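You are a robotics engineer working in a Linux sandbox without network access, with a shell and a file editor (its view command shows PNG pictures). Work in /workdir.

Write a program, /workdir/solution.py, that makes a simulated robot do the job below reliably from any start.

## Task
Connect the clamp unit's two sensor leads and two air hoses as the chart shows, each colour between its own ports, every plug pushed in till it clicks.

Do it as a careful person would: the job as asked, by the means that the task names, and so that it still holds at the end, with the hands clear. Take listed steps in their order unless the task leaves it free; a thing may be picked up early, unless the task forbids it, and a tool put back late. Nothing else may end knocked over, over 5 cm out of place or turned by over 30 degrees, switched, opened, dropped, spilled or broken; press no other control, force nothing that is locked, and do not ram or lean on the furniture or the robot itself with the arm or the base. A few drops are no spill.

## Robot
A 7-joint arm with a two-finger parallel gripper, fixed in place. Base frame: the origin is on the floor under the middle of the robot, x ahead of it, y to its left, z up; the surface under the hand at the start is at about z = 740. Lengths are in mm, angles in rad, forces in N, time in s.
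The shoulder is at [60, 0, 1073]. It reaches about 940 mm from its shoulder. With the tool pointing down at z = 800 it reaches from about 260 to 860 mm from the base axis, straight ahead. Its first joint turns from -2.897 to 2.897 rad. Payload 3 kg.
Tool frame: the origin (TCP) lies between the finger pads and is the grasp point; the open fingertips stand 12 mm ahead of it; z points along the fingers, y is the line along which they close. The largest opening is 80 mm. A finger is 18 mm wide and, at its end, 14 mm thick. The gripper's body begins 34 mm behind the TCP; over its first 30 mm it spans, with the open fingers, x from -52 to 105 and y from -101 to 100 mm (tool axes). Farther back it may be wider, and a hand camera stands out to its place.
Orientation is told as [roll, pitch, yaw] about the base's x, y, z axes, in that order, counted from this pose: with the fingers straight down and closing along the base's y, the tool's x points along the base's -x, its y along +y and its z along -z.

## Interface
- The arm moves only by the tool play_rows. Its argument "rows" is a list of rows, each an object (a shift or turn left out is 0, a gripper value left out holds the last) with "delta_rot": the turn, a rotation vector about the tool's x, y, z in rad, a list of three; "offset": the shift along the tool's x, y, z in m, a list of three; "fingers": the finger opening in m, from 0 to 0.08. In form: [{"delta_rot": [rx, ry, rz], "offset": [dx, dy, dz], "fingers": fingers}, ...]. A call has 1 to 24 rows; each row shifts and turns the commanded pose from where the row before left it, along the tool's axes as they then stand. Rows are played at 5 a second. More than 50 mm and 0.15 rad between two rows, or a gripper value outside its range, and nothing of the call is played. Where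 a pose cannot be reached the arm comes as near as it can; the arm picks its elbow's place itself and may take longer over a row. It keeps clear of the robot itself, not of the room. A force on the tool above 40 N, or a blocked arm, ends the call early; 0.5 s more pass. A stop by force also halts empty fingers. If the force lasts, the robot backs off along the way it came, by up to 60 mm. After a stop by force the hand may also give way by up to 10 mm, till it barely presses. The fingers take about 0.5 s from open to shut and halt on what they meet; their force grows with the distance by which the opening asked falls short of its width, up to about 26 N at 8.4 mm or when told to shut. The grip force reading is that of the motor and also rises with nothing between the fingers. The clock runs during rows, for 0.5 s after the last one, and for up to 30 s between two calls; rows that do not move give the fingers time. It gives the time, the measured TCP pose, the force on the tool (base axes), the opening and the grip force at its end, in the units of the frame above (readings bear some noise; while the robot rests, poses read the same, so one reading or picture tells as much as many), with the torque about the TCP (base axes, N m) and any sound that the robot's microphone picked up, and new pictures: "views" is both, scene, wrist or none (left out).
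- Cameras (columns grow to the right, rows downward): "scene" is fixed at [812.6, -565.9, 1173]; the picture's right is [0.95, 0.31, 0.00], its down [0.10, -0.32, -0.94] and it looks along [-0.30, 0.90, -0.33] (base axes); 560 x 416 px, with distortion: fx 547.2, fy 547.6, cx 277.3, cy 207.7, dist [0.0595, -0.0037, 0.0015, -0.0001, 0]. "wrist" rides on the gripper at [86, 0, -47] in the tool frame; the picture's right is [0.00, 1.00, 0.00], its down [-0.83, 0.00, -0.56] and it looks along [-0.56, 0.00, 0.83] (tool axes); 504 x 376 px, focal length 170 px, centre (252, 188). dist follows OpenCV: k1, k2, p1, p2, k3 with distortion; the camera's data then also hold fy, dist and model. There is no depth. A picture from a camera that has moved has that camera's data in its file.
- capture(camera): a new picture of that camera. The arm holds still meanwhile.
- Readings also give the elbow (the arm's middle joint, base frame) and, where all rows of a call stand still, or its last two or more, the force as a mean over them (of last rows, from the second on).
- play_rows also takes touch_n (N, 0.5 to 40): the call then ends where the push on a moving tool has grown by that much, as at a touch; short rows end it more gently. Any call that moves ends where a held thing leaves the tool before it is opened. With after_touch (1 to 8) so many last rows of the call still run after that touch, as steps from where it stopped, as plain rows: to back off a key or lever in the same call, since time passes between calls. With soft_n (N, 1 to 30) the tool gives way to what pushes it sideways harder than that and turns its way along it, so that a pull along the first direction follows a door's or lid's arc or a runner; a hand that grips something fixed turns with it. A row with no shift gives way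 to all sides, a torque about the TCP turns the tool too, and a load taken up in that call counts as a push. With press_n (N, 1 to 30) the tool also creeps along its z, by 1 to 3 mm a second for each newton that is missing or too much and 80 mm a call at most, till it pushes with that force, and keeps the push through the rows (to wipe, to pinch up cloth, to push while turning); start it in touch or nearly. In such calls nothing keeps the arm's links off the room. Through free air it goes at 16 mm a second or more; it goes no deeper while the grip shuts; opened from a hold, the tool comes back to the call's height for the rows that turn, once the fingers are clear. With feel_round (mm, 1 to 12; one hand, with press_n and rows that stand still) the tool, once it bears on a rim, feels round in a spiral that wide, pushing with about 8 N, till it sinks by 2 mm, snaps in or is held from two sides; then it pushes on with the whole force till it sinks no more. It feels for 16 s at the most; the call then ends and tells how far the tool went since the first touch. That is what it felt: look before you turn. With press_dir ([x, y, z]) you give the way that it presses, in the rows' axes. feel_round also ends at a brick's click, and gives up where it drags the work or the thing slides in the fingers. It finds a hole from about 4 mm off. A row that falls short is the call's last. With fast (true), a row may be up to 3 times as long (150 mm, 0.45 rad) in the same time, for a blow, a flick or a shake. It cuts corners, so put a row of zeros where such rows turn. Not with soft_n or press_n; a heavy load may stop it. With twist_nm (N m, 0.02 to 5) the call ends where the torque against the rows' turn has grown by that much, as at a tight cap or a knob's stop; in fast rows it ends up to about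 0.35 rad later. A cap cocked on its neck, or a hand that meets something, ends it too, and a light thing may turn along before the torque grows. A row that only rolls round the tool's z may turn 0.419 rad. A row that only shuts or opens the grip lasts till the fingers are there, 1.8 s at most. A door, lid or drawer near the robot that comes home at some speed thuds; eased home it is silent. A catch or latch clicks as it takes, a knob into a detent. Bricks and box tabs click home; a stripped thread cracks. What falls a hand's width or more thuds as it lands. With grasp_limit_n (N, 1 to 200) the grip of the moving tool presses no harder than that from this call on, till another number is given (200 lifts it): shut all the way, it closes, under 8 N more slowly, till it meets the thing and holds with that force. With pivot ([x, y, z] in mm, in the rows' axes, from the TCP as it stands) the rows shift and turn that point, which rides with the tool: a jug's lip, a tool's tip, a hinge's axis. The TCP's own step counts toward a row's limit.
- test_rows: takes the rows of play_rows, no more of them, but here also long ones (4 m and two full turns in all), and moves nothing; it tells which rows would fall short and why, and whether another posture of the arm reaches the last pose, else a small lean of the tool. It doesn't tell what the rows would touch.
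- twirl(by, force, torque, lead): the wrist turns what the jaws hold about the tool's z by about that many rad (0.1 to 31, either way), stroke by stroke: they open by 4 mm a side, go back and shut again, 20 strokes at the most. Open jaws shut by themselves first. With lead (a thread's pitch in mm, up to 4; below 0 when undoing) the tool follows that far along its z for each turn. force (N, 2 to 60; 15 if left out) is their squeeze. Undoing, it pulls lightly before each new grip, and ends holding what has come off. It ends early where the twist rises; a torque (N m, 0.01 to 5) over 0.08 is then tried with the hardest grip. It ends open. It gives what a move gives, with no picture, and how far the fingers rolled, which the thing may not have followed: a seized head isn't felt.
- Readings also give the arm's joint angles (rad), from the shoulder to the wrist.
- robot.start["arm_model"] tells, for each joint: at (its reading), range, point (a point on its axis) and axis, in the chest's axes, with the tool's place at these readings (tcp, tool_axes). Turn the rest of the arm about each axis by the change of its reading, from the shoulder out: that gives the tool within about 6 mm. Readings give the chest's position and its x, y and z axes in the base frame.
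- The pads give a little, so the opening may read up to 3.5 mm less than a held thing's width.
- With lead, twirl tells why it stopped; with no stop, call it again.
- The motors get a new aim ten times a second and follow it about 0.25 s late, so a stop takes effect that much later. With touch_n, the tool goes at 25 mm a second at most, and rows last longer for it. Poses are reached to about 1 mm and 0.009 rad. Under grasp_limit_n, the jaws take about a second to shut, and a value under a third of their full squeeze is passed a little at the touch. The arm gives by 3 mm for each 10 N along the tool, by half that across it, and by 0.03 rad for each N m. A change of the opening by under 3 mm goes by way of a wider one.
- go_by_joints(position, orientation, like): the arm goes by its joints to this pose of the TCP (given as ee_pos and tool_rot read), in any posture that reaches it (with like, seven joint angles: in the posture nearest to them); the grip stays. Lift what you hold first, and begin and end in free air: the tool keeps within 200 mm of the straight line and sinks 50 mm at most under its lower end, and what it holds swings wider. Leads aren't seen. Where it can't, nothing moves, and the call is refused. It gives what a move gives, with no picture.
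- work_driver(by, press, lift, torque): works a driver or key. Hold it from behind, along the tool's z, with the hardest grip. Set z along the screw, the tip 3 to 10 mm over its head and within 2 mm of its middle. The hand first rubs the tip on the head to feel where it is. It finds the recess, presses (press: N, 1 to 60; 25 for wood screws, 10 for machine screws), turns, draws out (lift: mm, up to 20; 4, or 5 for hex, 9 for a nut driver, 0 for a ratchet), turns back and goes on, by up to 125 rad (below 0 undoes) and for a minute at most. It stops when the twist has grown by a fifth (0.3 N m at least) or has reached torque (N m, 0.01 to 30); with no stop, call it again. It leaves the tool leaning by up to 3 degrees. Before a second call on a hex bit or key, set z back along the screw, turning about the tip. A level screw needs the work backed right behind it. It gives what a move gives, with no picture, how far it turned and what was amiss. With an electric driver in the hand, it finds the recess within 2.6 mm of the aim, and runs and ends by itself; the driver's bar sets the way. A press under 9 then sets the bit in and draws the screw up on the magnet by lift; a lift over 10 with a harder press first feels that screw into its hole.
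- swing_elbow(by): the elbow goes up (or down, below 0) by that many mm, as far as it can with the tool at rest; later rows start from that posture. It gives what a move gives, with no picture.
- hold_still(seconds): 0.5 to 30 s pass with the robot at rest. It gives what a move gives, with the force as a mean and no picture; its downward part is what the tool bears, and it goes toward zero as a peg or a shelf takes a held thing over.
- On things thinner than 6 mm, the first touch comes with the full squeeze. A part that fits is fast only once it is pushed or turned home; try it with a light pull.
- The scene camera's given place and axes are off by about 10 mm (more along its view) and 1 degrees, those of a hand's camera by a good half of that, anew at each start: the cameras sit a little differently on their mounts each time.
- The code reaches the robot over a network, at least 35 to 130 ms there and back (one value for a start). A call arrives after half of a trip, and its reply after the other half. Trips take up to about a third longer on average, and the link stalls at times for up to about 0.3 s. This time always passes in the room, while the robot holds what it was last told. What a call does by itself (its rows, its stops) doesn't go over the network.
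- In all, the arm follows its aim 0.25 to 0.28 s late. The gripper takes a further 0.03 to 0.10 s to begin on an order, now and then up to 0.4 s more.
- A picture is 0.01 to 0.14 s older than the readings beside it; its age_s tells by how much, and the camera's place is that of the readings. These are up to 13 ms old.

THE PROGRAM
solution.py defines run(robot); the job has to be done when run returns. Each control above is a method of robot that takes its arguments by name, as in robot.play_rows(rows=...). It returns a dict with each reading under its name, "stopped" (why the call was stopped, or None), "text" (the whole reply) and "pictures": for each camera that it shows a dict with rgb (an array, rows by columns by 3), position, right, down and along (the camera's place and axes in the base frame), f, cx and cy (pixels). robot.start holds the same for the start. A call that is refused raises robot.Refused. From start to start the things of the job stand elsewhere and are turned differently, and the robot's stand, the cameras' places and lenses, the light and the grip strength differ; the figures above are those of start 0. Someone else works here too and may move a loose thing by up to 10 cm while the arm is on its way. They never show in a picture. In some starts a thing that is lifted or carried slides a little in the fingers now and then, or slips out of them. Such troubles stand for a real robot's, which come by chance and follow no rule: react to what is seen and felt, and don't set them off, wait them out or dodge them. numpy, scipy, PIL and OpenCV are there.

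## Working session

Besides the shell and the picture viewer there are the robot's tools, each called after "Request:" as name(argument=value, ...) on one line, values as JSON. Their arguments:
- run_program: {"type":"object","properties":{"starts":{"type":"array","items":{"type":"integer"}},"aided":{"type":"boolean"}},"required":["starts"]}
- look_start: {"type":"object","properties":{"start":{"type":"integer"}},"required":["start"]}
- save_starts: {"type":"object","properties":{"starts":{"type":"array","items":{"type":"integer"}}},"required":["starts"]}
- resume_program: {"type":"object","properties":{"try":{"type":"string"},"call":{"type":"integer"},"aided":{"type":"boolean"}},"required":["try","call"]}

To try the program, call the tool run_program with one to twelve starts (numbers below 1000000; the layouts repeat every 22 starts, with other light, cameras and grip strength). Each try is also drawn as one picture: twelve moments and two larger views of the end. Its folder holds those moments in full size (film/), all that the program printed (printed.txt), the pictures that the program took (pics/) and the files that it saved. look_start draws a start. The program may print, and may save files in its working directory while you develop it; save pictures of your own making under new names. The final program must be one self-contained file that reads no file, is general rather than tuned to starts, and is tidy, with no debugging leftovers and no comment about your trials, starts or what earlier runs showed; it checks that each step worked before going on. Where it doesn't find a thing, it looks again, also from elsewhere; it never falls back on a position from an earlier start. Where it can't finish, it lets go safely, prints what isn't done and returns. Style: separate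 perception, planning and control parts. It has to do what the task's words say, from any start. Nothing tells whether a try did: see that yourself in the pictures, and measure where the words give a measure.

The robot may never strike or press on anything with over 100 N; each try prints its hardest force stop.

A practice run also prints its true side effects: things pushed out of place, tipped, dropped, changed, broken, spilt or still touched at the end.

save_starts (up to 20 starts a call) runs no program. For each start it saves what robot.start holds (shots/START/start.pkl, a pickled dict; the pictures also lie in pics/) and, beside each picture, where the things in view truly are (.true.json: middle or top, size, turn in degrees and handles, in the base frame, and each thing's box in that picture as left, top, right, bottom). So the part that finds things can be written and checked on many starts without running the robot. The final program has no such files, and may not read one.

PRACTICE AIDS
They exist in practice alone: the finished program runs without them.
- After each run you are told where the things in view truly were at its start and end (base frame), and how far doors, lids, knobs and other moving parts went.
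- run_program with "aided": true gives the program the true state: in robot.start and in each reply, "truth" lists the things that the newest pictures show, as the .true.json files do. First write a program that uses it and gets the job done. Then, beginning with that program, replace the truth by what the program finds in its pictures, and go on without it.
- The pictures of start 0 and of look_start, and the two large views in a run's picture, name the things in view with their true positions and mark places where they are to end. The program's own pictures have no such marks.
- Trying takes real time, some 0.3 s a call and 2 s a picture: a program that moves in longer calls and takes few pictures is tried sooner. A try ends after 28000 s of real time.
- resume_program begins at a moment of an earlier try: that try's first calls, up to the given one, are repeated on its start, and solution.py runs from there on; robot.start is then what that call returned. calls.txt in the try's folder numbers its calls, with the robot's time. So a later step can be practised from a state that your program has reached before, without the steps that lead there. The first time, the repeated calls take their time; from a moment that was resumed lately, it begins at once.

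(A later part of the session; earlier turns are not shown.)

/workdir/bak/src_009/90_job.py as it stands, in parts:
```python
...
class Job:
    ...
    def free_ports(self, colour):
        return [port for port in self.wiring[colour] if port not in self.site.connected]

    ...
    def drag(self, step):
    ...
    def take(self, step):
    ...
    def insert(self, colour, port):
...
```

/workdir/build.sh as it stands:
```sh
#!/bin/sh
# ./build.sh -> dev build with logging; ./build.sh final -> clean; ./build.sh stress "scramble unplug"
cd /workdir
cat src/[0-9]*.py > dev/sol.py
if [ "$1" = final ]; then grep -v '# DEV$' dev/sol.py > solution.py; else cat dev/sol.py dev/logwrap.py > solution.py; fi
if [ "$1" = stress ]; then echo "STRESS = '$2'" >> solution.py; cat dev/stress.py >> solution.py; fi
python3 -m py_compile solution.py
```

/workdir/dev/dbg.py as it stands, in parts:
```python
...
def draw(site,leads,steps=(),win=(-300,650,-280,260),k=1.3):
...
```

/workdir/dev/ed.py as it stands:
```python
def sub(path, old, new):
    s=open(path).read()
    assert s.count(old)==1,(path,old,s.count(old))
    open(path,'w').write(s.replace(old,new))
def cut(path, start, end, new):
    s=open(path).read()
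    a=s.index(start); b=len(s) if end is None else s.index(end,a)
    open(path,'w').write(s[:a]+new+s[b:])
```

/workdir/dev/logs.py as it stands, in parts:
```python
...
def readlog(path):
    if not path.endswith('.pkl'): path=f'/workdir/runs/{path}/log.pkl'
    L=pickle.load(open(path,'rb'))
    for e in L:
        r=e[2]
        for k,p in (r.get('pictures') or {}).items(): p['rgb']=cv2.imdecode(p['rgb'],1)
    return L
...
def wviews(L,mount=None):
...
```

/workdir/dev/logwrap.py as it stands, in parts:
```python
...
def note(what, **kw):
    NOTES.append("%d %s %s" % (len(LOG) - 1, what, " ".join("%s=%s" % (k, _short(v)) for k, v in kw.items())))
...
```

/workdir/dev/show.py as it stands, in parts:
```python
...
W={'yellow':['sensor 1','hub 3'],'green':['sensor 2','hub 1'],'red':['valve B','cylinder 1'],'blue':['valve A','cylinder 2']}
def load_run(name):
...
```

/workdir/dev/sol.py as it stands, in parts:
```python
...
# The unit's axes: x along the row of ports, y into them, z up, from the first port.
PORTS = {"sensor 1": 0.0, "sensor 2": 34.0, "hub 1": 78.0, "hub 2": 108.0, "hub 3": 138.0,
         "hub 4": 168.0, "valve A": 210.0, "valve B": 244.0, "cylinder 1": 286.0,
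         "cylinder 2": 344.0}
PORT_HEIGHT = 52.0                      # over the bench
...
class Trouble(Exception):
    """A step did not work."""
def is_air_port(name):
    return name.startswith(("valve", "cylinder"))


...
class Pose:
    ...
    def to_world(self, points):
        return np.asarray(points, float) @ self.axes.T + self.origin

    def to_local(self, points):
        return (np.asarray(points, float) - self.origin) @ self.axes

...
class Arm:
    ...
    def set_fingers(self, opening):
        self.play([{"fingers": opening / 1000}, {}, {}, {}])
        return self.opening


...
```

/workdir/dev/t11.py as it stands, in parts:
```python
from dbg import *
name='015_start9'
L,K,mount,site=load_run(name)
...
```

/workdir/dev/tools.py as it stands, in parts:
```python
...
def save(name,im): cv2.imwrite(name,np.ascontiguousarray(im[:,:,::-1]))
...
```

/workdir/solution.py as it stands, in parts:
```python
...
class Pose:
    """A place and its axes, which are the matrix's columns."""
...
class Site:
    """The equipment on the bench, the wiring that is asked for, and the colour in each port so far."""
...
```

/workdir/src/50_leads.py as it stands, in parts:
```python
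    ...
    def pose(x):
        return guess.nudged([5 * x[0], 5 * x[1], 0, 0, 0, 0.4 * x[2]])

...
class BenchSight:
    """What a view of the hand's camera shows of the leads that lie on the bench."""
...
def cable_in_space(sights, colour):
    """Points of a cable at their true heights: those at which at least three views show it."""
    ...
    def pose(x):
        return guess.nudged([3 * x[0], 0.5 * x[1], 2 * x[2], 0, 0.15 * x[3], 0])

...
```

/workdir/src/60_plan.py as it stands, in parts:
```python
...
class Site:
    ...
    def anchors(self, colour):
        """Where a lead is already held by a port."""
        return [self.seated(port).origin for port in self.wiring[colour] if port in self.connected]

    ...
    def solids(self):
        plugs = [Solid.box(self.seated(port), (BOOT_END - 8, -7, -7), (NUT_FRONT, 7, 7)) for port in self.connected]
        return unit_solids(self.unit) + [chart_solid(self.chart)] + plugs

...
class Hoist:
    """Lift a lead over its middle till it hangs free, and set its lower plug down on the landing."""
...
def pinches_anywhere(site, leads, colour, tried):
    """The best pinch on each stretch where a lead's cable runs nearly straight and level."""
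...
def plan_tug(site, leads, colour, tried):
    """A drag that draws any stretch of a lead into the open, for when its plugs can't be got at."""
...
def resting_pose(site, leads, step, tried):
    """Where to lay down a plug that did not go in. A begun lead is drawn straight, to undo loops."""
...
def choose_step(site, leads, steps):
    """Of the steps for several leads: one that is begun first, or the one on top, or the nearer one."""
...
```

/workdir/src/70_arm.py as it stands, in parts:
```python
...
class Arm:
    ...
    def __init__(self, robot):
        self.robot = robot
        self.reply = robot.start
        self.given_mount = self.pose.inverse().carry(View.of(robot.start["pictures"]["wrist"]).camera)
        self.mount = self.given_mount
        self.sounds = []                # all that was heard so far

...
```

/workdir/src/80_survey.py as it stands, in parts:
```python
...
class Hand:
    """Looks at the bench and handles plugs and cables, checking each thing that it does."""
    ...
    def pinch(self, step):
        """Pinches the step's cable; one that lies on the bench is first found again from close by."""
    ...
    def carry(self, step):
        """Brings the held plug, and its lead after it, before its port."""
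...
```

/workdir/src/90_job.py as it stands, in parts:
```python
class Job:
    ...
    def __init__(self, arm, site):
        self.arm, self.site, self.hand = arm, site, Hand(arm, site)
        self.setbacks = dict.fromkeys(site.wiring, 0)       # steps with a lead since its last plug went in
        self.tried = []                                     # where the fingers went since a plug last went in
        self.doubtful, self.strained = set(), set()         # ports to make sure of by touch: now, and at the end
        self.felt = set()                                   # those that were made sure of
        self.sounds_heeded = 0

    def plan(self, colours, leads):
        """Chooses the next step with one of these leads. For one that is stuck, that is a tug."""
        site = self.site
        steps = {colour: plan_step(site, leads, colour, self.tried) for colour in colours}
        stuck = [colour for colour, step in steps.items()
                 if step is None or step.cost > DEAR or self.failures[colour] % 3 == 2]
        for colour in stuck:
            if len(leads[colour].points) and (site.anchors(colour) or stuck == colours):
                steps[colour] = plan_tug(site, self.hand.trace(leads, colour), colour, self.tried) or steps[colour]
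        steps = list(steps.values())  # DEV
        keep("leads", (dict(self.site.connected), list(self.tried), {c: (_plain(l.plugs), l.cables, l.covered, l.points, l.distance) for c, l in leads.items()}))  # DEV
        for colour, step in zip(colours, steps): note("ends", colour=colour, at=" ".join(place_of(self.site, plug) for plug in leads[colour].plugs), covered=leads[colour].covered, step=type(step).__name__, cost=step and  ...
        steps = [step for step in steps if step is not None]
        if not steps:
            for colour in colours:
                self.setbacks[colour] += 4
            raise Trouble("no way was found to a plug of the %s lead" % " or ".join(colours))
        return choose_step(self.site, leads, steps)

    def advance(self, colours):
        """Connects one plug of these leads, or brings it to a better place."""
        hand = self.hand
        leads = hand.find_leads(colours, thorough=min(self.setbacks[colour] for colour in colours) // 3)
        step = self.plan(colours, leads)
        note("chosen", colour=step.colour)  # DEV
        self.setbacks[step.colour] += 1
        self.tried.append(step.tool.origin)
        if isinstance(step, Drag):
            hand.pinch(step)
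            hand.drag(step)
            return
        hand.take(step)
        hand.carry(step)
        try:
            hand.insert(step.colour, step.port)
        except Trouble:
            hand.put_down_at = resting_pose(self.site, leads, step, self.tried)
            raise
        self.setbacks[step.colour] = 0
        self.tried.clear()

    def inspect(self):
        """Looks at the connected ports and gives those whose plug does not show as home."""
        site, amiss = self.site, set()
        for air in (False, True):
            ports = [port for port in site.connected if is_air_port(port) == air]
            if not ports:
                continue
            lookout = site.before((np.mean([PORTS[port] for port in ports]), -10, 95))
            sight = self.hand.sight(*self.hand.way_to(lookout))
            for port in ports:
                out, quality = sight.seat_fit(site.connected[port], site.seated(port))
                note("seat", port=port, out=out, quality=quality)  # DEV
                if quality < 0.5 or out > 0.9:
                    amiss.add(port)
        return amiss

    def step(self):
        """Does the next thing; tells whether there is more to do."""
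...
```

```bash
cd /workdir && cat > /tmp/e4.py <<'EOF'
import sys; sys.path.insert(0,'dev')
from ed import *
J='src/90_job.py'
sub(J,'''        steps = list(steps.values())  # DEV
''','')
sub(J,'for colour, step in zip(colours, steps): note(','for colour, step in steps.items(): note(')
sub(J,'''        steps = [step for step in steps if step is not None]
        if not steps:
''','''        if not any(steps.values()):
''')
sub(J,'return choose_step(self.site, leads, steps)','return choose_step(site, leads, filter(None, steps.values()))')
sub(J,'''        self.tried = []       ''','''        self.failures = dict.fromkeys(site.wiring, 0)       # its steps that failed in a row
        self.tried = []       ''')
cut(J,'''        self.setbacks[step.colour] += 1
''','    def inspect','''        self.setbacks[step.colour] += 1
        self.failures[step.colour] += 1
        self.tried.append(step.tool.origin)
        if isinstance(step, Drag):
            hand.pinch(step)
            hand.drag(step)
        else:
            self.connect(step, leads)
        self.failures[step.colour] = 0

    def connect(self, step, leads):
        hand = self.hand
        hand.take(step)
        hand.carry(step)
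        try:
            hand.insert(step.colour, step.port)
        except Trouble:
            hand.put_down_at = resting_pose(self.site, leads, step, self.tried)
            raise
        self.setbacks[step.colour] = 0
        self.tried.clear()

''')
EOF
python3 /tmp/e4.py && ./build.sh && cat dev/logwrap.py | head -80; cat dev/exp.py | head -30; cd dev; cat > t12.py <<'EOF'
from dbg import *
import time
name='015_start9'
L,K,mount,site=load_run(name)
site.connected={'sensor 1':'yellow','hub 3':'yellow','sensor 2':'green','hub 1':'green','valve A':'blue','cylinder 2':'blue','cylinder 1':'red'}
V={v.call:v for v in wviews(L,mount)}
S=[BenchSight(V[c],site.unit,site.solids()) for c in [246,250,251,252]]
leads=S[0].leads({c:len(site.free_ports(c)) for c in W})
leads={c:replace(l,points=cable_in_space(S,c)) for c,l in leads.items()}
t=time.time()
for p in pinches_anywhere(site,leads,'red',[]): print(round(p[0]),site.unit.to_local(p[1].origin).round())
st=plan_tug(site,leads,'red',[]); print(time.time()-t, st and (st.cost,st.rise,site.unit.to_local(st.tool.origin),site.unit.to_local(st.goal.origin)))
save('v/a.png',draw(site,leads,[st]))
EOF
python3 t12.py
```

```text
LOG, NOTES, KEPT = [], [], []
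def _short(v):
    if isinstance(v, (float, np.floating)): return "%.2f" % v
    if isinstance(v, np.ndarray): return str(np.round(v, 1).tolist()).replace(" ", "")
    return str(v)
def note(what, **kw):
    NOTES.append("%d %s %s" % (len(LOG) - 1, what, " ".join("%s=%s" % (k, _short(v)) for k, v in kw.items())))
def _plain(v):
    if isinstance(v, Pose): return ("pose", v.origin, v.axes)
    if isinstance(v, (tuple, list)): return [_plain(x) for x in v]
    return v
def keep(what, v):
    KEPT.append((len(LOG) - 1, what, _plain(v)))
def place_of(site, pose):
    x, y, z = site.unit.to_local(pose.origin)
    sign = -1 if pose.axes[2, 2] < -0.5 else 1
    return "(%.0f,%.0f,%.0fd)" % (x, y, np.degrees(wrap(yaw_of(sign * pose.axes[:, 0]) - facing(site.unit))))
_run = run
def run(robot):
    import pickle, traceback, sys, time
    log = LOG
    del LOG[:], NOTES[:], KEPT[:]
    def pack(r):
        r = dict(r)
        if r.get("pictures"):
            r["pictures"] = {k: dict(p, rgb=cv2.imencode(".png", np.asarray(p["rgb"]))[1]) for k, p in r["pictures"].items()}
        return r
    class Proxy:
        start = robot.start
        Refused = robot.Refused
        def __getattr__(self, name):
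            def call(**kw):
                f = sys._getframe(1); stack = []
                while f is not None and len(stack) < 7:
                    stack.append(f.f_code.co_name); f = f.f_back
                try:
                    r = getattr(robot, name)(**kw)
                except robot.Refused as e:
                    log.append((name, kw, {"refused": str(e)}, stack)); raise
                log.append((name, kw, pack(r), stack))
                return r
            return call
    log.append(("start", {}, pack(robot.start), []))
    t0 = time.time()
    try:
        _run(Proxy())
    finally:
        note("end", real=time.time() - t0, cpu=time.process_time(), sim=log[-1][2].get("time"))
        pickle.dump(log, open("log.pkl", "wb"))
        pickle.dump(KEPT, open("kept.pkl", "wb"))
        open("notes.txt", "w").write("\n".join(NOTES) + "\n")

def _exp(job):
    site, hand, arm = job.site, job.hand, job.arm
    leads = hand.find_leads(["yellow"], 0)["yellow"]
    step = plan_step(site, leads, "yellow", 0, [])
    hand.take(step)
    middle = leads["yellow"].points.mean(0)
    start = arm.pose
    for h in (60, 130, 200, 270, 340, 410):
        s = min(h / 250, 1)
        goal = at_height(start.moved(s * (middle - start.origin)), site.bench + h)
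        arm.move(goal, step=15, rest=3, views="both", touch_n=6)
        note("lift", h=h, F=np.array(arm.reply["wrist_force"]))
    top = site.before((-60, -150, 410 - 52), yaw=-1.0)
    arm.move(*glide(arm.pose, top, 20), rest=3, views="both")
    goal = hand.tool_for(step.port, 60).moved(UP * 25)
    way = glide(top, goal, 20)
    n = len(way)
    for k in range(4):
        arm.move(*way[k * n // 4:(k + 1) * n // 4], rest=2, views="both")
    hand.insert(step.colour, step.port)
    arm.move(*hand.way_to(site.before((-30, -90, 170))), rest=2, views="both")
Job.run = _exp
2 [  17. -116.   23.]
17 [  30. -112.   27.]
2 [  27. -113.   26.]
37 [ 76. -97.  32.]
112 [  66. -101.   31.]
94 [ 81. -96.  32.]
80 [ 79. -96.  32.]
118 [ 94. -90.  32.]
51 [107. -84.  33.]
51 [102. -86.  33.]
2 [114. -80.  33.]
2 [116. -79.  33.]
2 [132. -74.  31.]
2 [123. -76.  33.]
2 [135. -73.  30.]
5 [173. -70.  12.]
2 [164. -69.  17.]
2.0053532123565674 (np.float64(151.82450088297742), 120, array([  16.5542995, -116.4835249,   23.5      ]), array([ 202.96211669, -188.9550758 ,  -39.2       ]))
```

View /workdir/v/a.png

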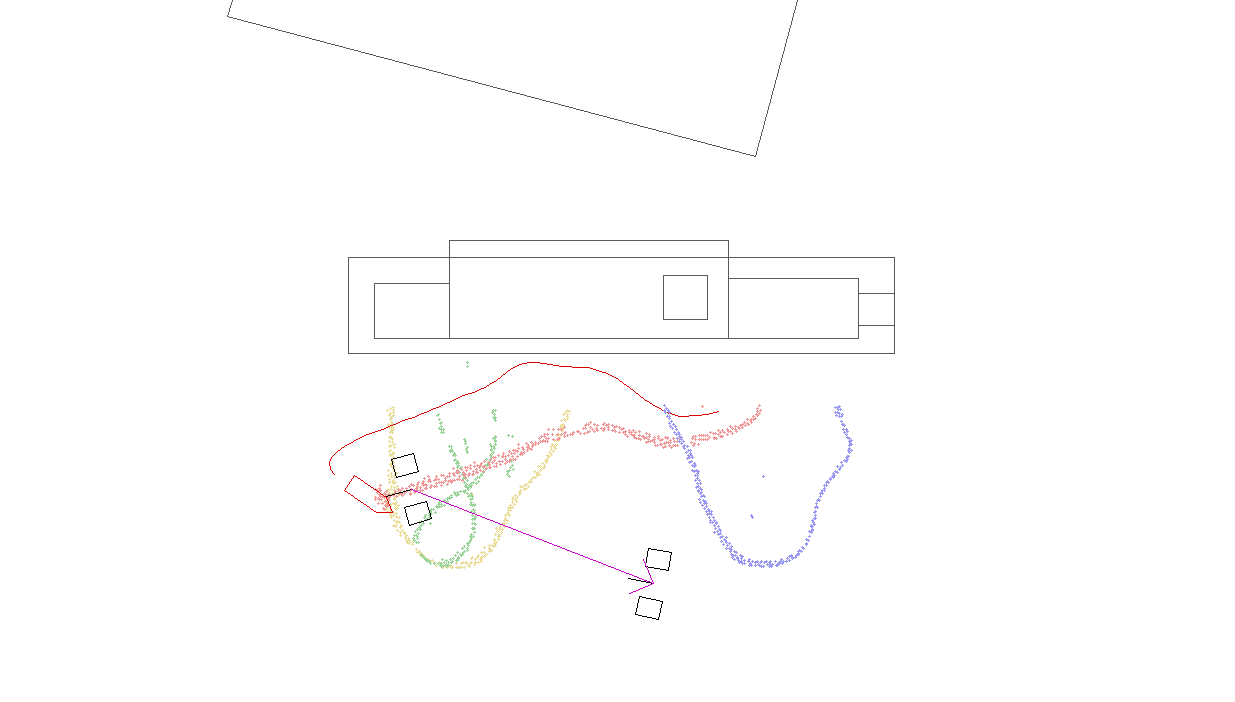

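```bash
cd /workdir && cat > dev/resume_hook.py <<'EOF'
# python3 resume_hook.py RUN CALL : appends to solution.py a hook that presets the site as it was at the first plan at or after CALL
from dbg import *
name,call=sys.argv[1],int(sys.argv[2])
L,K,mount,site=load_run(name)
conn=[v[0] for i,w,v in K if w=='leads' and i>=call][0] if len(sys.argv)<4 else eval(sys.argv[3])
P=lambda p:'Pose(np.array(%r),np.array(%r))'%(p.origin.tolist(),p.axes.tolist())
open('/workdir/solution.py','a').write('''

def survey(arm):
    arm.mount = %s
    return Site(%s, %s, %r, %r)
'''%(P(mount),P(site.unit),P(site.chart),{c:tuple(p) for c,p in W.items()},conn))
print(conn)
EOF
sed -i 's/self.given_mount = self.pose.inverse().carry(View.of(robot.start\["pictures"\]\["wrist"\]).camera)/&/' src/70_arm.py; ./build.sh && cd dev && python3 resume_hook.py 015_start9 207; head -3 ../runs/015_start9/calls.txt; sed -n 205,210p ../runs/015_start9/calls.txt; cat ../src/40_chart.py | tail -30
```

```text
{'sensor 2': 'green', 'hub 1': 'green', 'hub 3': 'yellow', 'sensor 1': 'yellow', 'cylinder 1': 'red', 'valve A': 'blue', 'cylinder 2': 'blue'}
1 3.1 s play_rows
2 5.3 s play_rows
3 11.9 s play_rows
205 722.6 s play_rows
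206 723.6 s play_rows
207 725.0 s play_rows
208 728.6 s play_rows
209 738.6 s play_rows
210 740.2 s play_rows
            for colour, (own, edge) in LEAD_COLOURS.items()}


def find_chart(views, unit):
    """The chart's pose, sought behind the unit, and how well it fits."""
    bench = unit.origin[2] - PORT_HEIGHT
    painted = [(view, paint_maps(view)) for view in views]
    around = np.r_[unit.to_world([UNIT_MIDDLE, 170, 0])[:2], facing(unit)]
    score, place = best_place(painted, CHART_PAINT, bench, around,
                              [(260, 10, 0.6, 0.075), (14, 2, 0.08, 0.02), (3, 1, 0.02, 0.005)])
    return score, standing([place[0], place[1], bench], place[2])


def read_chart(view, chart):
    """Each colour's two ports, by the lines under the drawn ports; None if they make no sense."""
    paper = view.sample(view.rgb, chart.to_world(on_board(lattice(np.arange(-190, 190, 4), CHART_LINES)))[None])
    maps = colour_maps(view.rgb, np.maximum(np.percentile(paper[0], 70, axis=0), 1.0))
    wiring = {colour: [] for colour in LEAD_COLOURS}
    for name, dot in CHART_DOTS.items():
        strip = on_board(lattice(CHART_LINES, dot + np.arange(-8.0, 9.0))[:, ::-1])
        strip = chart.to_world(strip).reshape(len(CHART_LINES), -1, 3)
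        shares = {colour: np.median(view.sample(image, strip).max(1)) for colour, image in maps.items()}
        colour = max(shares, key=shares.get)
        if shares[colour] > 0.7:
            wiring[colour].append(name)
    if all(len(ports) == 2 and is_air_port(ports[0]) == is_air_port(ports[1]) for ports in wiring.values()):
        return wiring
    return None
```

Request:
resume_program(try="015_start9", call=208, aided=true)

```text
start 9: the program ran to its end; ended at 1262 s after 192 calls; force stops 0; side effects: none; picture: runs/016_start9/film.png
truly, at the start (base frame, mm): yellow sensor lead middle [246.0, 606.0, 743.0]; yellow sensor plug middle [295.0, 705.0, 747.0], turned -40.0 degrees; yellow sensor plug middle [334.0, 673.0, 747.0], turned -40.0 degrees; green sensor lead middle [428.0, 608.0, 743.0]; green sensor plug middle [420.0, 718.0, 747.0], turned -9.0 degrees; green sensor plug middle [469.0, 711.0, 747.0], turned -9.0 degrees; blue air hose middle [745.0, 307.0, 743.0]; blue air plug middle [847.0, 359.0, 747.0], turned -82.0 degrees; blue air plug middle [854.0, 309.0, 747.0], turned -82.0 degrees; red air hose middle [779.0, 69.0, 743.0]; red air plug middle [825.0, 171.0, 747.0], turned -37.0 degrees; red air plug middle [865.0, 141.0, 747.0], turned -37.0 degrees
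truly, at the end (base frame, mm): yellow sensor lead middle [459.0, 491.0, 767.0]; yellow sensor plug middle [490.0, 600.0, 792.0], turned -45.0 degrees; yellow sensor plug middle [587.0, 503.0, 792.0], turned -45.0 degrees; green sensor lead middle [458.0, 497.0, 771.0]; green sensor plug middle [545.0, 545.0, 792.0], turned 38.0 degrees; green sensor plug middle [514.0, 576.0, 792.0], turned -44.0 degrees; blue air hose middle [628.0, 323.0, 776.0]; blue air plug middle [640.0, 453.0, 792.0], turned -45.0 degrees; blue air plug middle [734.0, 358.0, 792.0], turned -45.0 degrees; red air hose middle [604.0, 341.0, 774.0]; red air plug middle [693.0, 399.0, 792.0], turned 135.0 degrees; red air plug middle [664.0, 429.0, 792.0], turned -45.0 degrees; wiring chart middle [774.0, 742.0, 873.0], turned -60.0 degrees
Setback: the plug is not alone between the fingers
Setback: the plug is not alone between the fingers
Setback: the plug is not alone between the fingers
Setback: the plug is not alone between the fingers
All eight plugs have clicked into their ports.
```

```bash
cd /workdir && cat runs/016_start9/notes.txt | cut -c1-200; cd dev; python3 - <<'EOF'
from show import *
L=readlog('016_start9')
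print([i for i,l in enumerate(L) if l[2].get('pictures')])
EOF
```

```text
2 ends colour=red at=(590,-75,6d) covered=0 step=Grasp cost=21.15 landing=None port=valve B
2 chosen colour=red
4 close off=[-0.8,0.4,0.0] turn=-0.00 cost=14.40 pitch=-0.24
9 grip width=13.20
11 hold quality=0.91 moved=[0.1,0.3,0.4] tip=-0.05 width=13.20
13 push clicked=True miss=[0.1,-0.7,0.2]
14 pull stopped=True moved=0.00
18 seat port=sensor 2 out=-1.00 quality=0.93
18 seat port=hub 1 out=-1.00 quality=0.93
18 seat port=hub 3 out=-1.50 quality=0.86
18 seat port=sensor 1 out=13.50 quality=0.00
19 seat port=cylinder 1 out=13.50 quality=0.00
19 seat port=valve A out=-3.00 quality=0.10
19 seat port=cylinder 2 out=13.50 quality=0.10
19 seat port=valve B out=0.00 quality=0.92
25 grip width=0.00
25 trouble text=the plug is not alone between the fingers
34 grip width=0.00
34 trouble text=the plug is not alone between the fingers
43 grip width=0.00
43 trouble text=the plug is not alone between the fingers
52 grip width=0.10
52 trouble text=the plug is not alone between the fingers
57 ends colour=yellow at=(-109,-121,77d) covered=0 step=Grasp cost=0.00 landing=None port=sensor 1
57 chosen colour=yellow
59 close off=[-1.0,0.5,0.0] turn=0.01 cost=0.00 pitch=0.00
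64 grip width=13.30
66 hold quality=0.93 moved=[-0.8,0.2,-0.7] tip=4.03 width=13.30
68 push clicked=True miss=[0.1,0.4,-0.1]
69 pull stopped=True moved=0.00
74 ends colour=red at=(405,-100,-74d) covered=0 step=Drag cost=49.37 landing=None port=
74 ends colour=blue at=(462,37,-36d) (422,68,-34d) covered=2 step=Drag cost=241.09 landing=None port=
74 chosen colour=red
76 cable shift=-1.50 turn=0.20
81 pinch short=0.27 width=2.10 pitch=0.00 at=(323,-116,-82d) to=(391,-214,-18d)
86 ends colour=red at=(419,-137,-70d) covered=0 step=Grasp cost=0.00 landing=None port=cylinder 1
86 ends colour=blue at=(462,38,-36d) (423,68,-39d) covered=0 step=Drag cost=238.35 landing=None port=
86 chosen colour=red
88 close off=[1.1,0.3,0.0] turn=0.01 cost=0.00 pitch=0.00
93 grip width=15.00
95 hold quality=0.84 moved=[3.8,-0.0,-0.7] tip=6.84 width=15.00
97 push clicked=False miss=[0.2,0.9,-0.6]
98 feel clicked=False miss=[-0.3,3.2,-0.4]
100 hold quality=0.84 moved=[-1.8,-0.0,1.1] tip=2.51 width=15.00
102 push clicked=False miss=[0.0,-1.3,0.7]
103 feel clicked=True miss=[0.3,3.8,-0.5]
104 pull stopped=True moved=0.00
109 ends colour=blue at=(463,37,-37d) (423,67,-35d) covered=0 step=Drag cost=133.93 landing=None port=
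109 chosen colour=blue
111 cable shift=-1.50 turn=-0.16
117 pinch short=0.57 width=2.60 pitch=0.00 at=(341,-87,-8d) to=(390,-161,23d)
122 ends colour=blue at=(396,12,-15d) (446,-10,-8d) covered=0 step=Drag cost=58.34 landing=None port=
122 chosen colour=blue
124 cable shift=0.00 turn=-0.16
129 pinch short=-0.92 width=2.00 pitch=-0.12 at=(387,-55,15d) to=(438,-129,46d)
134 ends colour=blue at=(399,-73,25d) (450,-18,25d) covered=0 step=Grasp cost=0.00 landing=None port=valve A
134 chosen colour=blue
136 close off=[-0.3,0.8,0.0] turn=0.00 cost=0.00 pitch=0.00
141 grip width=13.00
143 hold quality=0.90 moved=[1.1,0.3,-0.1] tip=-0.21 width=13.00
145 push clicked=True miss=[-0.0,0.8,-0.4]
146 pull stopped=True moved=0.00
150 ends colour=blue at=(434,-33,-44d) covered=0 step=Drag cost=111.72 landing=None port=
150 chosen colour=blue
152 cable shift=-1.00 turn=-0.04
157 pinch short=0.87 width=2.80 pitch=0.00 at=(350,-142,-26d) to=(327,-175,-23d)
162 ends colour=blue at=(406,-65,-46d) covered=0 step=Drag cost=49.32 landing=None port=
162 chosen colour=blue
164 cable shift=0.00 turn=-0.20
169 pinch short=-0.62 width=1.90 pitch=-0.12 at=(364,-111,-25d) to=(400,-165,22d)
174 ends colour=blue at=(411,-104,-30d) covered=0 step=Grasp cost=0.00 landing=None port=cylinder 2
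174 chosen colour=blue
176 close off=[-0.2,0.2,0.0] turn=-0.02 cost=0.00 pitch=0.00
181 grip width=13.20
183 hold quality=0.93 moved=[0.1,0.2,0.2] tip=0.28 width=13.10
185 push clicked=True miss=[0.3,0.7,-0.1]
186 pull stopped=True moved=0.07
190 seat port=sensor 2 out=-1.00 quality=0.93
190 seat port=hub 1 out=-1.00 quality=0.93
190 seat port=hub 3 out=-1.50 quality=0.87
190 seat port=sensor 1 out=-1.00 quality=0.91
191 seat port=valve B out=0.00 quality=0.92
191 seat port=cylinder 1 out=0.00 quality=0.87
191 seat port=valve A out=-1.00 quality=0.80
191 seat port=cylinder 2 out=-0.50 quality=0.92
192 end real=394.90 cpu=50.00 sim=1262.00
[0, 1, 2, 4, 11, 18, 19, 57, 59, 66, 74, 76, 86, 88, 95, 100, 108, 109, 111, 122, 124, 134, 136, 143, 150, 152, 162, 164, 174, 176, 183, 190, 191]
```

```bash
cd /workdir && cat >> dev/stress.py <<'EOF'


_carry = Hand.carry
_budget = {"drop": 3, "drape": 2}
def _stress_carry(hand, step):
    site, arm = hand.site, hand.arm
    rng = np.random.default_rng(int(abs(arm.pose.origin[0] * 1000)))
    if "drape" in STRESS and _budget["drape"] and not site.anchors(step.colour) and len(site.connected) in (2, 4, 6) and rng.random() < 0.9:
        x = PORTS[step.port]
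        side = -1 if is_air_port(step.port) else 1
        if len(site.connected) > 2:
            _budget["drape"] -= 1
            land = site.unit.to_world([x + side * rng.uniform(220, 350), rng.uniform(-130, -80), -45])
            middle = step.hoist.middle if step.hoist else step.plug.to_world([-100, 0, 0])
            note("stress drape", landing=site.unit.to_local(land))
            step = replace(step, hoist=Hoist(middle, land))
    if "drop" in STRESS and _budget["drop"] and rng.random() < 0.4:
        _budget["drop"] -= 1
        move = arm.move
        def cut_short(*way, **options):
            arm.move = move
            k = rng.integers(1, len(way) + 1)
            move(*way[:k], **options)
            arm.set_fingers(20); arm.set_fingers(0)
            note("stress drop", at=site.unit.to_local(arm.pose.origin), heard=arm.sounds[-2:])
            raise Trouble("stress: dropped")
        arm.move = cut_short
        try:
            return _carry(hand, step)
        finally:
            arm.move = move
    return _carry(hand, step)
Hand.carry = _stress_carry
EOF
./build.sh stress "drape"
```

```text
(no output)
```

Request:
run_program(starts=[9,0,4,13,7,12], aided=true)

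```text
start 9: the program ran to its end; ended at 904 s after 283 calls; force stops 0; side effects: none; picture: runs/017_start9/film.png
truly, at the start (base frame, mm): yellow sensor lead middle [246.0, 606.0, 743.0]; yellow sensor plug middle [295.0, 705.0, 747.0], turned -40.0 degrees; yellow sensor plug middle [334.0, 673.0, 747.0], turned -40.0 degrees; green sensor lead middle [428.0, 608.0, 743.0]; green sensor plug middle [420.0, 718.0, 747.0], turned -9.0 degrees; green sensor plug middle [469.0, 711.0, 747.0], turned -9.0 degrees; blue air hose middle [745.0, 307.0, 743.0]; blue air plug middle [847.0, 359.0, 747.0], turned -82.0 degrees; blue air plug middle [854.0, 309.0, 747.0], turned -82.0 degrees; red air hose middle [779.0, 69.0, 743.0]; red air plug middle [825.0, 171.0, 747.0], turned -37.0 degrees; red air plug middle [865.0, 141.0, 747.0], turned -37.0 degrees
truly, at the end (base frame, mm): yellow sensor lead middle [466.0, 478.0, 777.0]; yellow sensor plug middle [490.0, 600.0, 792.0], turned -45.0 degrees; yellow sensor plug middle [587.0, 503.0, 792.0], turned -45.0 degrees; green sensor lead middle [463.0, 486.0, 771.0]; green sensor plug middle [545.0, 545.0, 792.0], turned -65.0 degrees; green sensor plug middle [514.0, 576.0, 792.0], turned -45.0 degrees; blue air hose middle [693.0, 354.0, 777.0]; blue air plug middle [639.0, 453.0, 791.0], turned -45.0 degrees; blue air plug middle [734.0, 358.0, 792.0], turned -121.0 degrees; red air hose middle [649.0, 332.0, 780.0]; red air plug middle [664.0, 429.0, 792.0], turned -45.0 degrees; red air plug middle [693.0, 399.0, 792.0], turned -113.0 degrees; wiring chart middle [774.0, 742.0, 873.0], turned -60.0 degrees
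Setback: the arm stopped in row 20: the force on the tool changed by as much as was asked
All eight plugs have clicked into their ports.

start 0: the program ran to its end; ended at 788 s after 251 calls; force stops 0; side effects: none; picture: runs/017_start0/film.png
truly, at the start (base frame, mm): yellow sensor lead middle [201.0, 440.0, 743.0]; yellow sensor plug middle [270.0, 527.0, 747.0], turned -51.0 degrees; yellow sensor plug middle [301.0, 489.0, 747.0], turned -51.0 degrees; green sensor lead middle [316.0, 316.0, 743.0]; green sensor plug middle [353.0, 421.0, 747.0], turned -32.0 degrees; green sensor plug middle [395.0, 394.0, 747.0], turned -32.0 degrees; blue air hose middle [573.0, 127.0, 743.0]; blue air plug middle [676.0, 171.0, 747.0], turned -80.0 degrees; blue air plug middle [685.0, 122.0, 747.0], turned -80.0 degrees; red air hose middle [772.0, 54.0, 743.0]; red air plug middle [826.0, 153.0, 747.0], turned -42.0 degrees; red air plug middle [863.0, 120.0, 747.0], turned -42.0 degrees
truly, at the end (base frame, mm): yellow sensor lead middle [432.0, 302.0, 771.0]; yellow sensor plug middle [455.0, 423.0, 792.0], turned -44.0 degrees; yellow sensor plug middle [552.0, 326.0, 792.0], turned -45.0 degrees; green sensor lead middle [421.0, 310.0, 767.0]; green sensor plug middle [479.0, 399.0, 792.0], turned -44.0 degrees; green sensor plug middle [509.0, 368.0, 791.0], turned -45.0 degrees; blue air hose middle [639.0, 186.0, 761.0]; blue air plug middle [604.0, 276.0, 792.0], turned -45.0 degrees; blue air plug middle [699.0, 181.0, 792.0], turned -45.0 degrees; red air hose middle [600.0, 151.0, 779.0]; red air plug middle [628.0, 252.0, 792.0], turned -45.0 degrees; red air plug middle [658.0, 222.0, 792.0], turned 135.0 degrees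; wiring chart middle [795.0, 427.0, 873.0], turned -53.0 degrees
Setback: the cable is not where it was
All eight plugs have clicked into their ports.

start 4: the program ran to its end; ended at 821 s after 246 calls; force stops 0; side effects: none; picture: runs/017_start4/film.png
truly, at the start (base frame, mm): yellow sensor lead middle [133.0, 507.0, 743.0]; yellow sensor plug middle [210.0, 587.0, 747.0], turned -57.0 degrees; yellow sensor plug middle [237.0, 545.0, 747.0], turned -57.0 degrees; green sensor lead middle [308.0, 310.0, 743.0]; green sensor plug middle [328.0, 419.0, 747.0], turned -23.0 degrees; green sensor plug middle [374.0, 399.0, 747.0], turned -23.0 degrees; blue air hose middle [643.0, 55.0, 743.0]; blue air plug middle [701.0, 152.0, 747.0], turned -44.0 degrees; blue air plug middle [737.0, 117.0, 747.0], turned -44.0 degrees; red air hose middle [787.0, 53.0, 743.0]; red air plug middle [855.0, 143.0, 747.0], turned -50.0 degrees; red air plug middle [887.0, 104.0, 747.0], turned -50.0 degrees
truly, at the end (base frame, mm): yellow sensor lead middle [368.0, 297.0, 770.0]; yellow sensor plug middle [384.0, 423.0, 792.0], turned -44.0 degrees; yellow sensor plug middle [481.0, 326.0, 792.0], turned -44.0 degrees; green sensor lead middle [353.0, 308.0, 767.0]; green sensor plug middle [408.0, 399.0, 792.0], turned -45.0 degrees; green sensor plug middle [439.0, 368.0, 792.0], turned -45.0 degrees; blue air hose middle [507.0, 159.0, 769.0]; blue air plug middle [628.0, 181.0, 792.0], turned 135.0 degrees; blue air plug middle [533.0, 276.0, 792.0], turned 135.0 degrees; red air hose middle [501.0, 159.0, 768.0]; red air plug middle [557.0, 252.0, 792.0], turned -45.0 degrees; red air plug middle [587.0, 222.0, 792.0], turned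 -45.0 degrees; wiring chart middle [618.0, 548.0, 873.0], turned -31.0 degrees
Setback: the plug sits badly in the fingers
Setback: the plug sits badly in the fingers
All eight plugs have clicked into their ports.

start 13: the program ran to its end; ended at 849 s after 232 calls; force stops 0; side effects: none; picture: runs/017_start13/film.png
truly, at the start (base frame, mm): yellow sensor lead middle [315.0, 667.0, 743.0]; yellow sensor plug middle [406.0, 730.0, 747.0], turned -69.0 degrees; yellow sensor plug middle [424.0, 683.0, 747.0], turned -69.0 degrees; green sensor lead middle [321.0, 537.0, 743.0]; green sensor plug middle [394.0, 620.0, 747.0], turned -54.0 degrees; green sensor plug middle [423.0, 580.0, 747.0], turned -54.0 degrees; blue air hose middle [763.0, 199.0, 743.0]; blue air plug middle [856.0, 266.0, 747.0], turned -72.0 degrees; blue air plug middle [871.0, 219.0, 747.0], turned -72.0 degrees; red air hose middle [756.0, 10.0, 743.0]; red air plug middle [802.0, 112.0, 747.0], turned -37.0 degrees; red air plug middle [841.0, 82.0, 747.0], turned -37.0 degrees
truly, at the end (base frame, mm): yellow sensor lead middle [405.0, 340.0, 772.0]; yellow sensor plug middle [516.0, 361.0, 792.0], turned -164.0 degrees; yellow sensor plug middle [419.0, 459.0, 792.0], turned -45.0 degrees; green sensor lead middle [386.0, 345.0, 768.0]; green sensor plug middle [443.0, 435.0, 792.0], turned -45.0 degrees; green sensor plug middle [474.0, 404.0, 792.0], turned -45.0 degrees; blue air hose middle [576.0, 194.0, 775.0]; blue air plug middle [569.0, 311.0, 792.0], turned -45.0 degrees; blue air plug middle [664.0, 217.0, 792.0], turned -45.0 degrees; red air hose middle [582.0, 185.0, 774.0]; red air plug middle [593.0, 287.0, 792.0], turned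 -44.0 degrees; red air plug middle [623.0, 258.0, 792.0], turned 135.0 degrees; wiring chart middle [709.0, 521.0, 873.0], turned -40.0 degrees
Setback: the plug is not where it was
All eight plugs have clicked into their ports.

start 7: the program ran to its end; ended at 666 s after 192 calls; force stops 0; side effects: none; picture: runs/017_start7/film.png
truly, at the start (base frame, mm): yellow sensor lead middle [25.0, 582.0, 743.0]; yellow sensor plug middle [111.0, 653.0, 747.0], turned -64.0 degrees; yellow sensor plug middle [133.0, 608.0, 747.0], turned -64.0 degrees; green sensor lead middle [213.0, 477.0, 743.0]; green sensor plug middle [251.0, 580.0, 747.0], turned -34.0 degrees; green sensor plug middle [293.0, 552.0, 747.0], turned -34.0 degrees; blue air hose middle [502.0, 151.0, 743.0]; blue air plug middle [543.0, 255.0, 747.0], turned -34.0 degrees; blue air plug middle [585.0, 227.0, 747.0], turned -34.0 degrees; red air hose middle [642.0, 112.0, 743.0]; red air plug middle [731.0, 181.0, 747.0], turned -65.0 degrees; red air plug middle [751.0, 136.0, 747.0], turned -65.0 degrees; wiring chart middle [704.0, 531.0, 873.0], turned -43.0 degrees
truly, at the end (base frame, mm): yellow sensor lead middle [325.0, 410.0, 771.0]; yellow sensor plug middle [348.0, 529.0, 792.0], turned -45.0 degrees; yellow sensor plug middle [446.0, 432.0, 792.0], turned -45.0 degrees; green sensor lead middle [316.0, 415.0, 768.0]; green sensor plug middle [372.0, 505.0, 792.0], turned -44.0 degrees; green sensor plug middle [403.0, 474.0, 792.0], turned -45.0 degrees; blue air hose middle [489.0, 268.0, 776.0]; blue air plug middle [498.0, 382.0, 792.0], turned -45.0 degrees; blue air plug middle [593.0, 288.0, 792.0], turned 135.0 degrees; red air hose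 middle [490.0, 255.0, 784.0]; red air plug middle [522.0, 358.0, 792.0], turned -45.0 degrees; red air plug middle [552.0, 328.0, 792.0], turned -136.0 degrees; wiring chart middle [704.0, 531.0, 873.0], turned -43.0 degrees
Setback: the plug cannot be taken where it lies
Setback: the plug cannot be taken where it lies
All eight plugs have clicked into their ports.

start 12: the program ran to its end; ended at 757 s after 238 calls; force stops 0; side effects: none; picture: runs/017_start12/film.png
truly, at the start (base frame, mm): yellow sensor lead middle [314.0, 643.0, 743.0]; yellow sensor plug middle [311.0, 754.0, 747.0], turned -12.0 degrees; yellow sensor plug middle [360.0, 744.0, 747.0], turned -12.0 degrees; green sensor lead middle [219.0, 402.0, 743.0]; green sensor plug middle [277.0, 496.0, 747.0], turned -45.0 degrees; green sensor plug middle [313.0, 460.0, 747.0], turned -45.0 degrees; blue air hose middle [561.0, 108.0, 743.0]; blue air plug middle [636.0, 192.0, 747.0], turned -55.0 degrees; blue air plug middle [665.0, 151.0, 747.0], turned -55.0 degrees; red air hose middle [684.0, -30.0, 743.0]; red air plug middle [719.0, 77.0, 747.0], turned -31.0 degrees; red air plug middle [761.0, 51.0, 747.0], turned -31.0 degrees
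truly, at the end (base frame, mm): yellow sensor lead middle [355.0, 382.0, 772.0]; yellow sensor plug middle [384.0, 494.0, 792.0], turned -45.0 degrees; yellow sensor plug middle [481.0, 397.0, 792.0], turned -45.0 degrees; green sensor lead middle [352.0, 379.0, 767.0]; green sensor plug middle [408.0, 470.0, 792.0], turned -45.0 degrees; green sensor plug middle [439.0, 439.0, 792.0], turned -45.0 degrees; blue air hose middle [512.0, 225.0, 769.0]; blue air plug middle [628.0, 252.0, 792.0], turned 135.0 degrees; blue air plug middle [533.0, 347.0, 792.0], turned 135.0 degrees; red air hose middle [497.0, 233.0, 769.0]; red air plug middle [557.0, 323.0, 792.0], turned -45.0 degrees; red air plug middle [587.0, 293.0, 792.0], turned -45.0 degrees; wiring chart middle [640.0, 621.0, 873.0], turned -36.0 degrees
Setback: the arm stopped in row 3: the held thing left the tool
Setback: the plug sits badly in the fingers
Setback: the plug sits badly in the fingers
All eight plugs have clicked into their ports.
```

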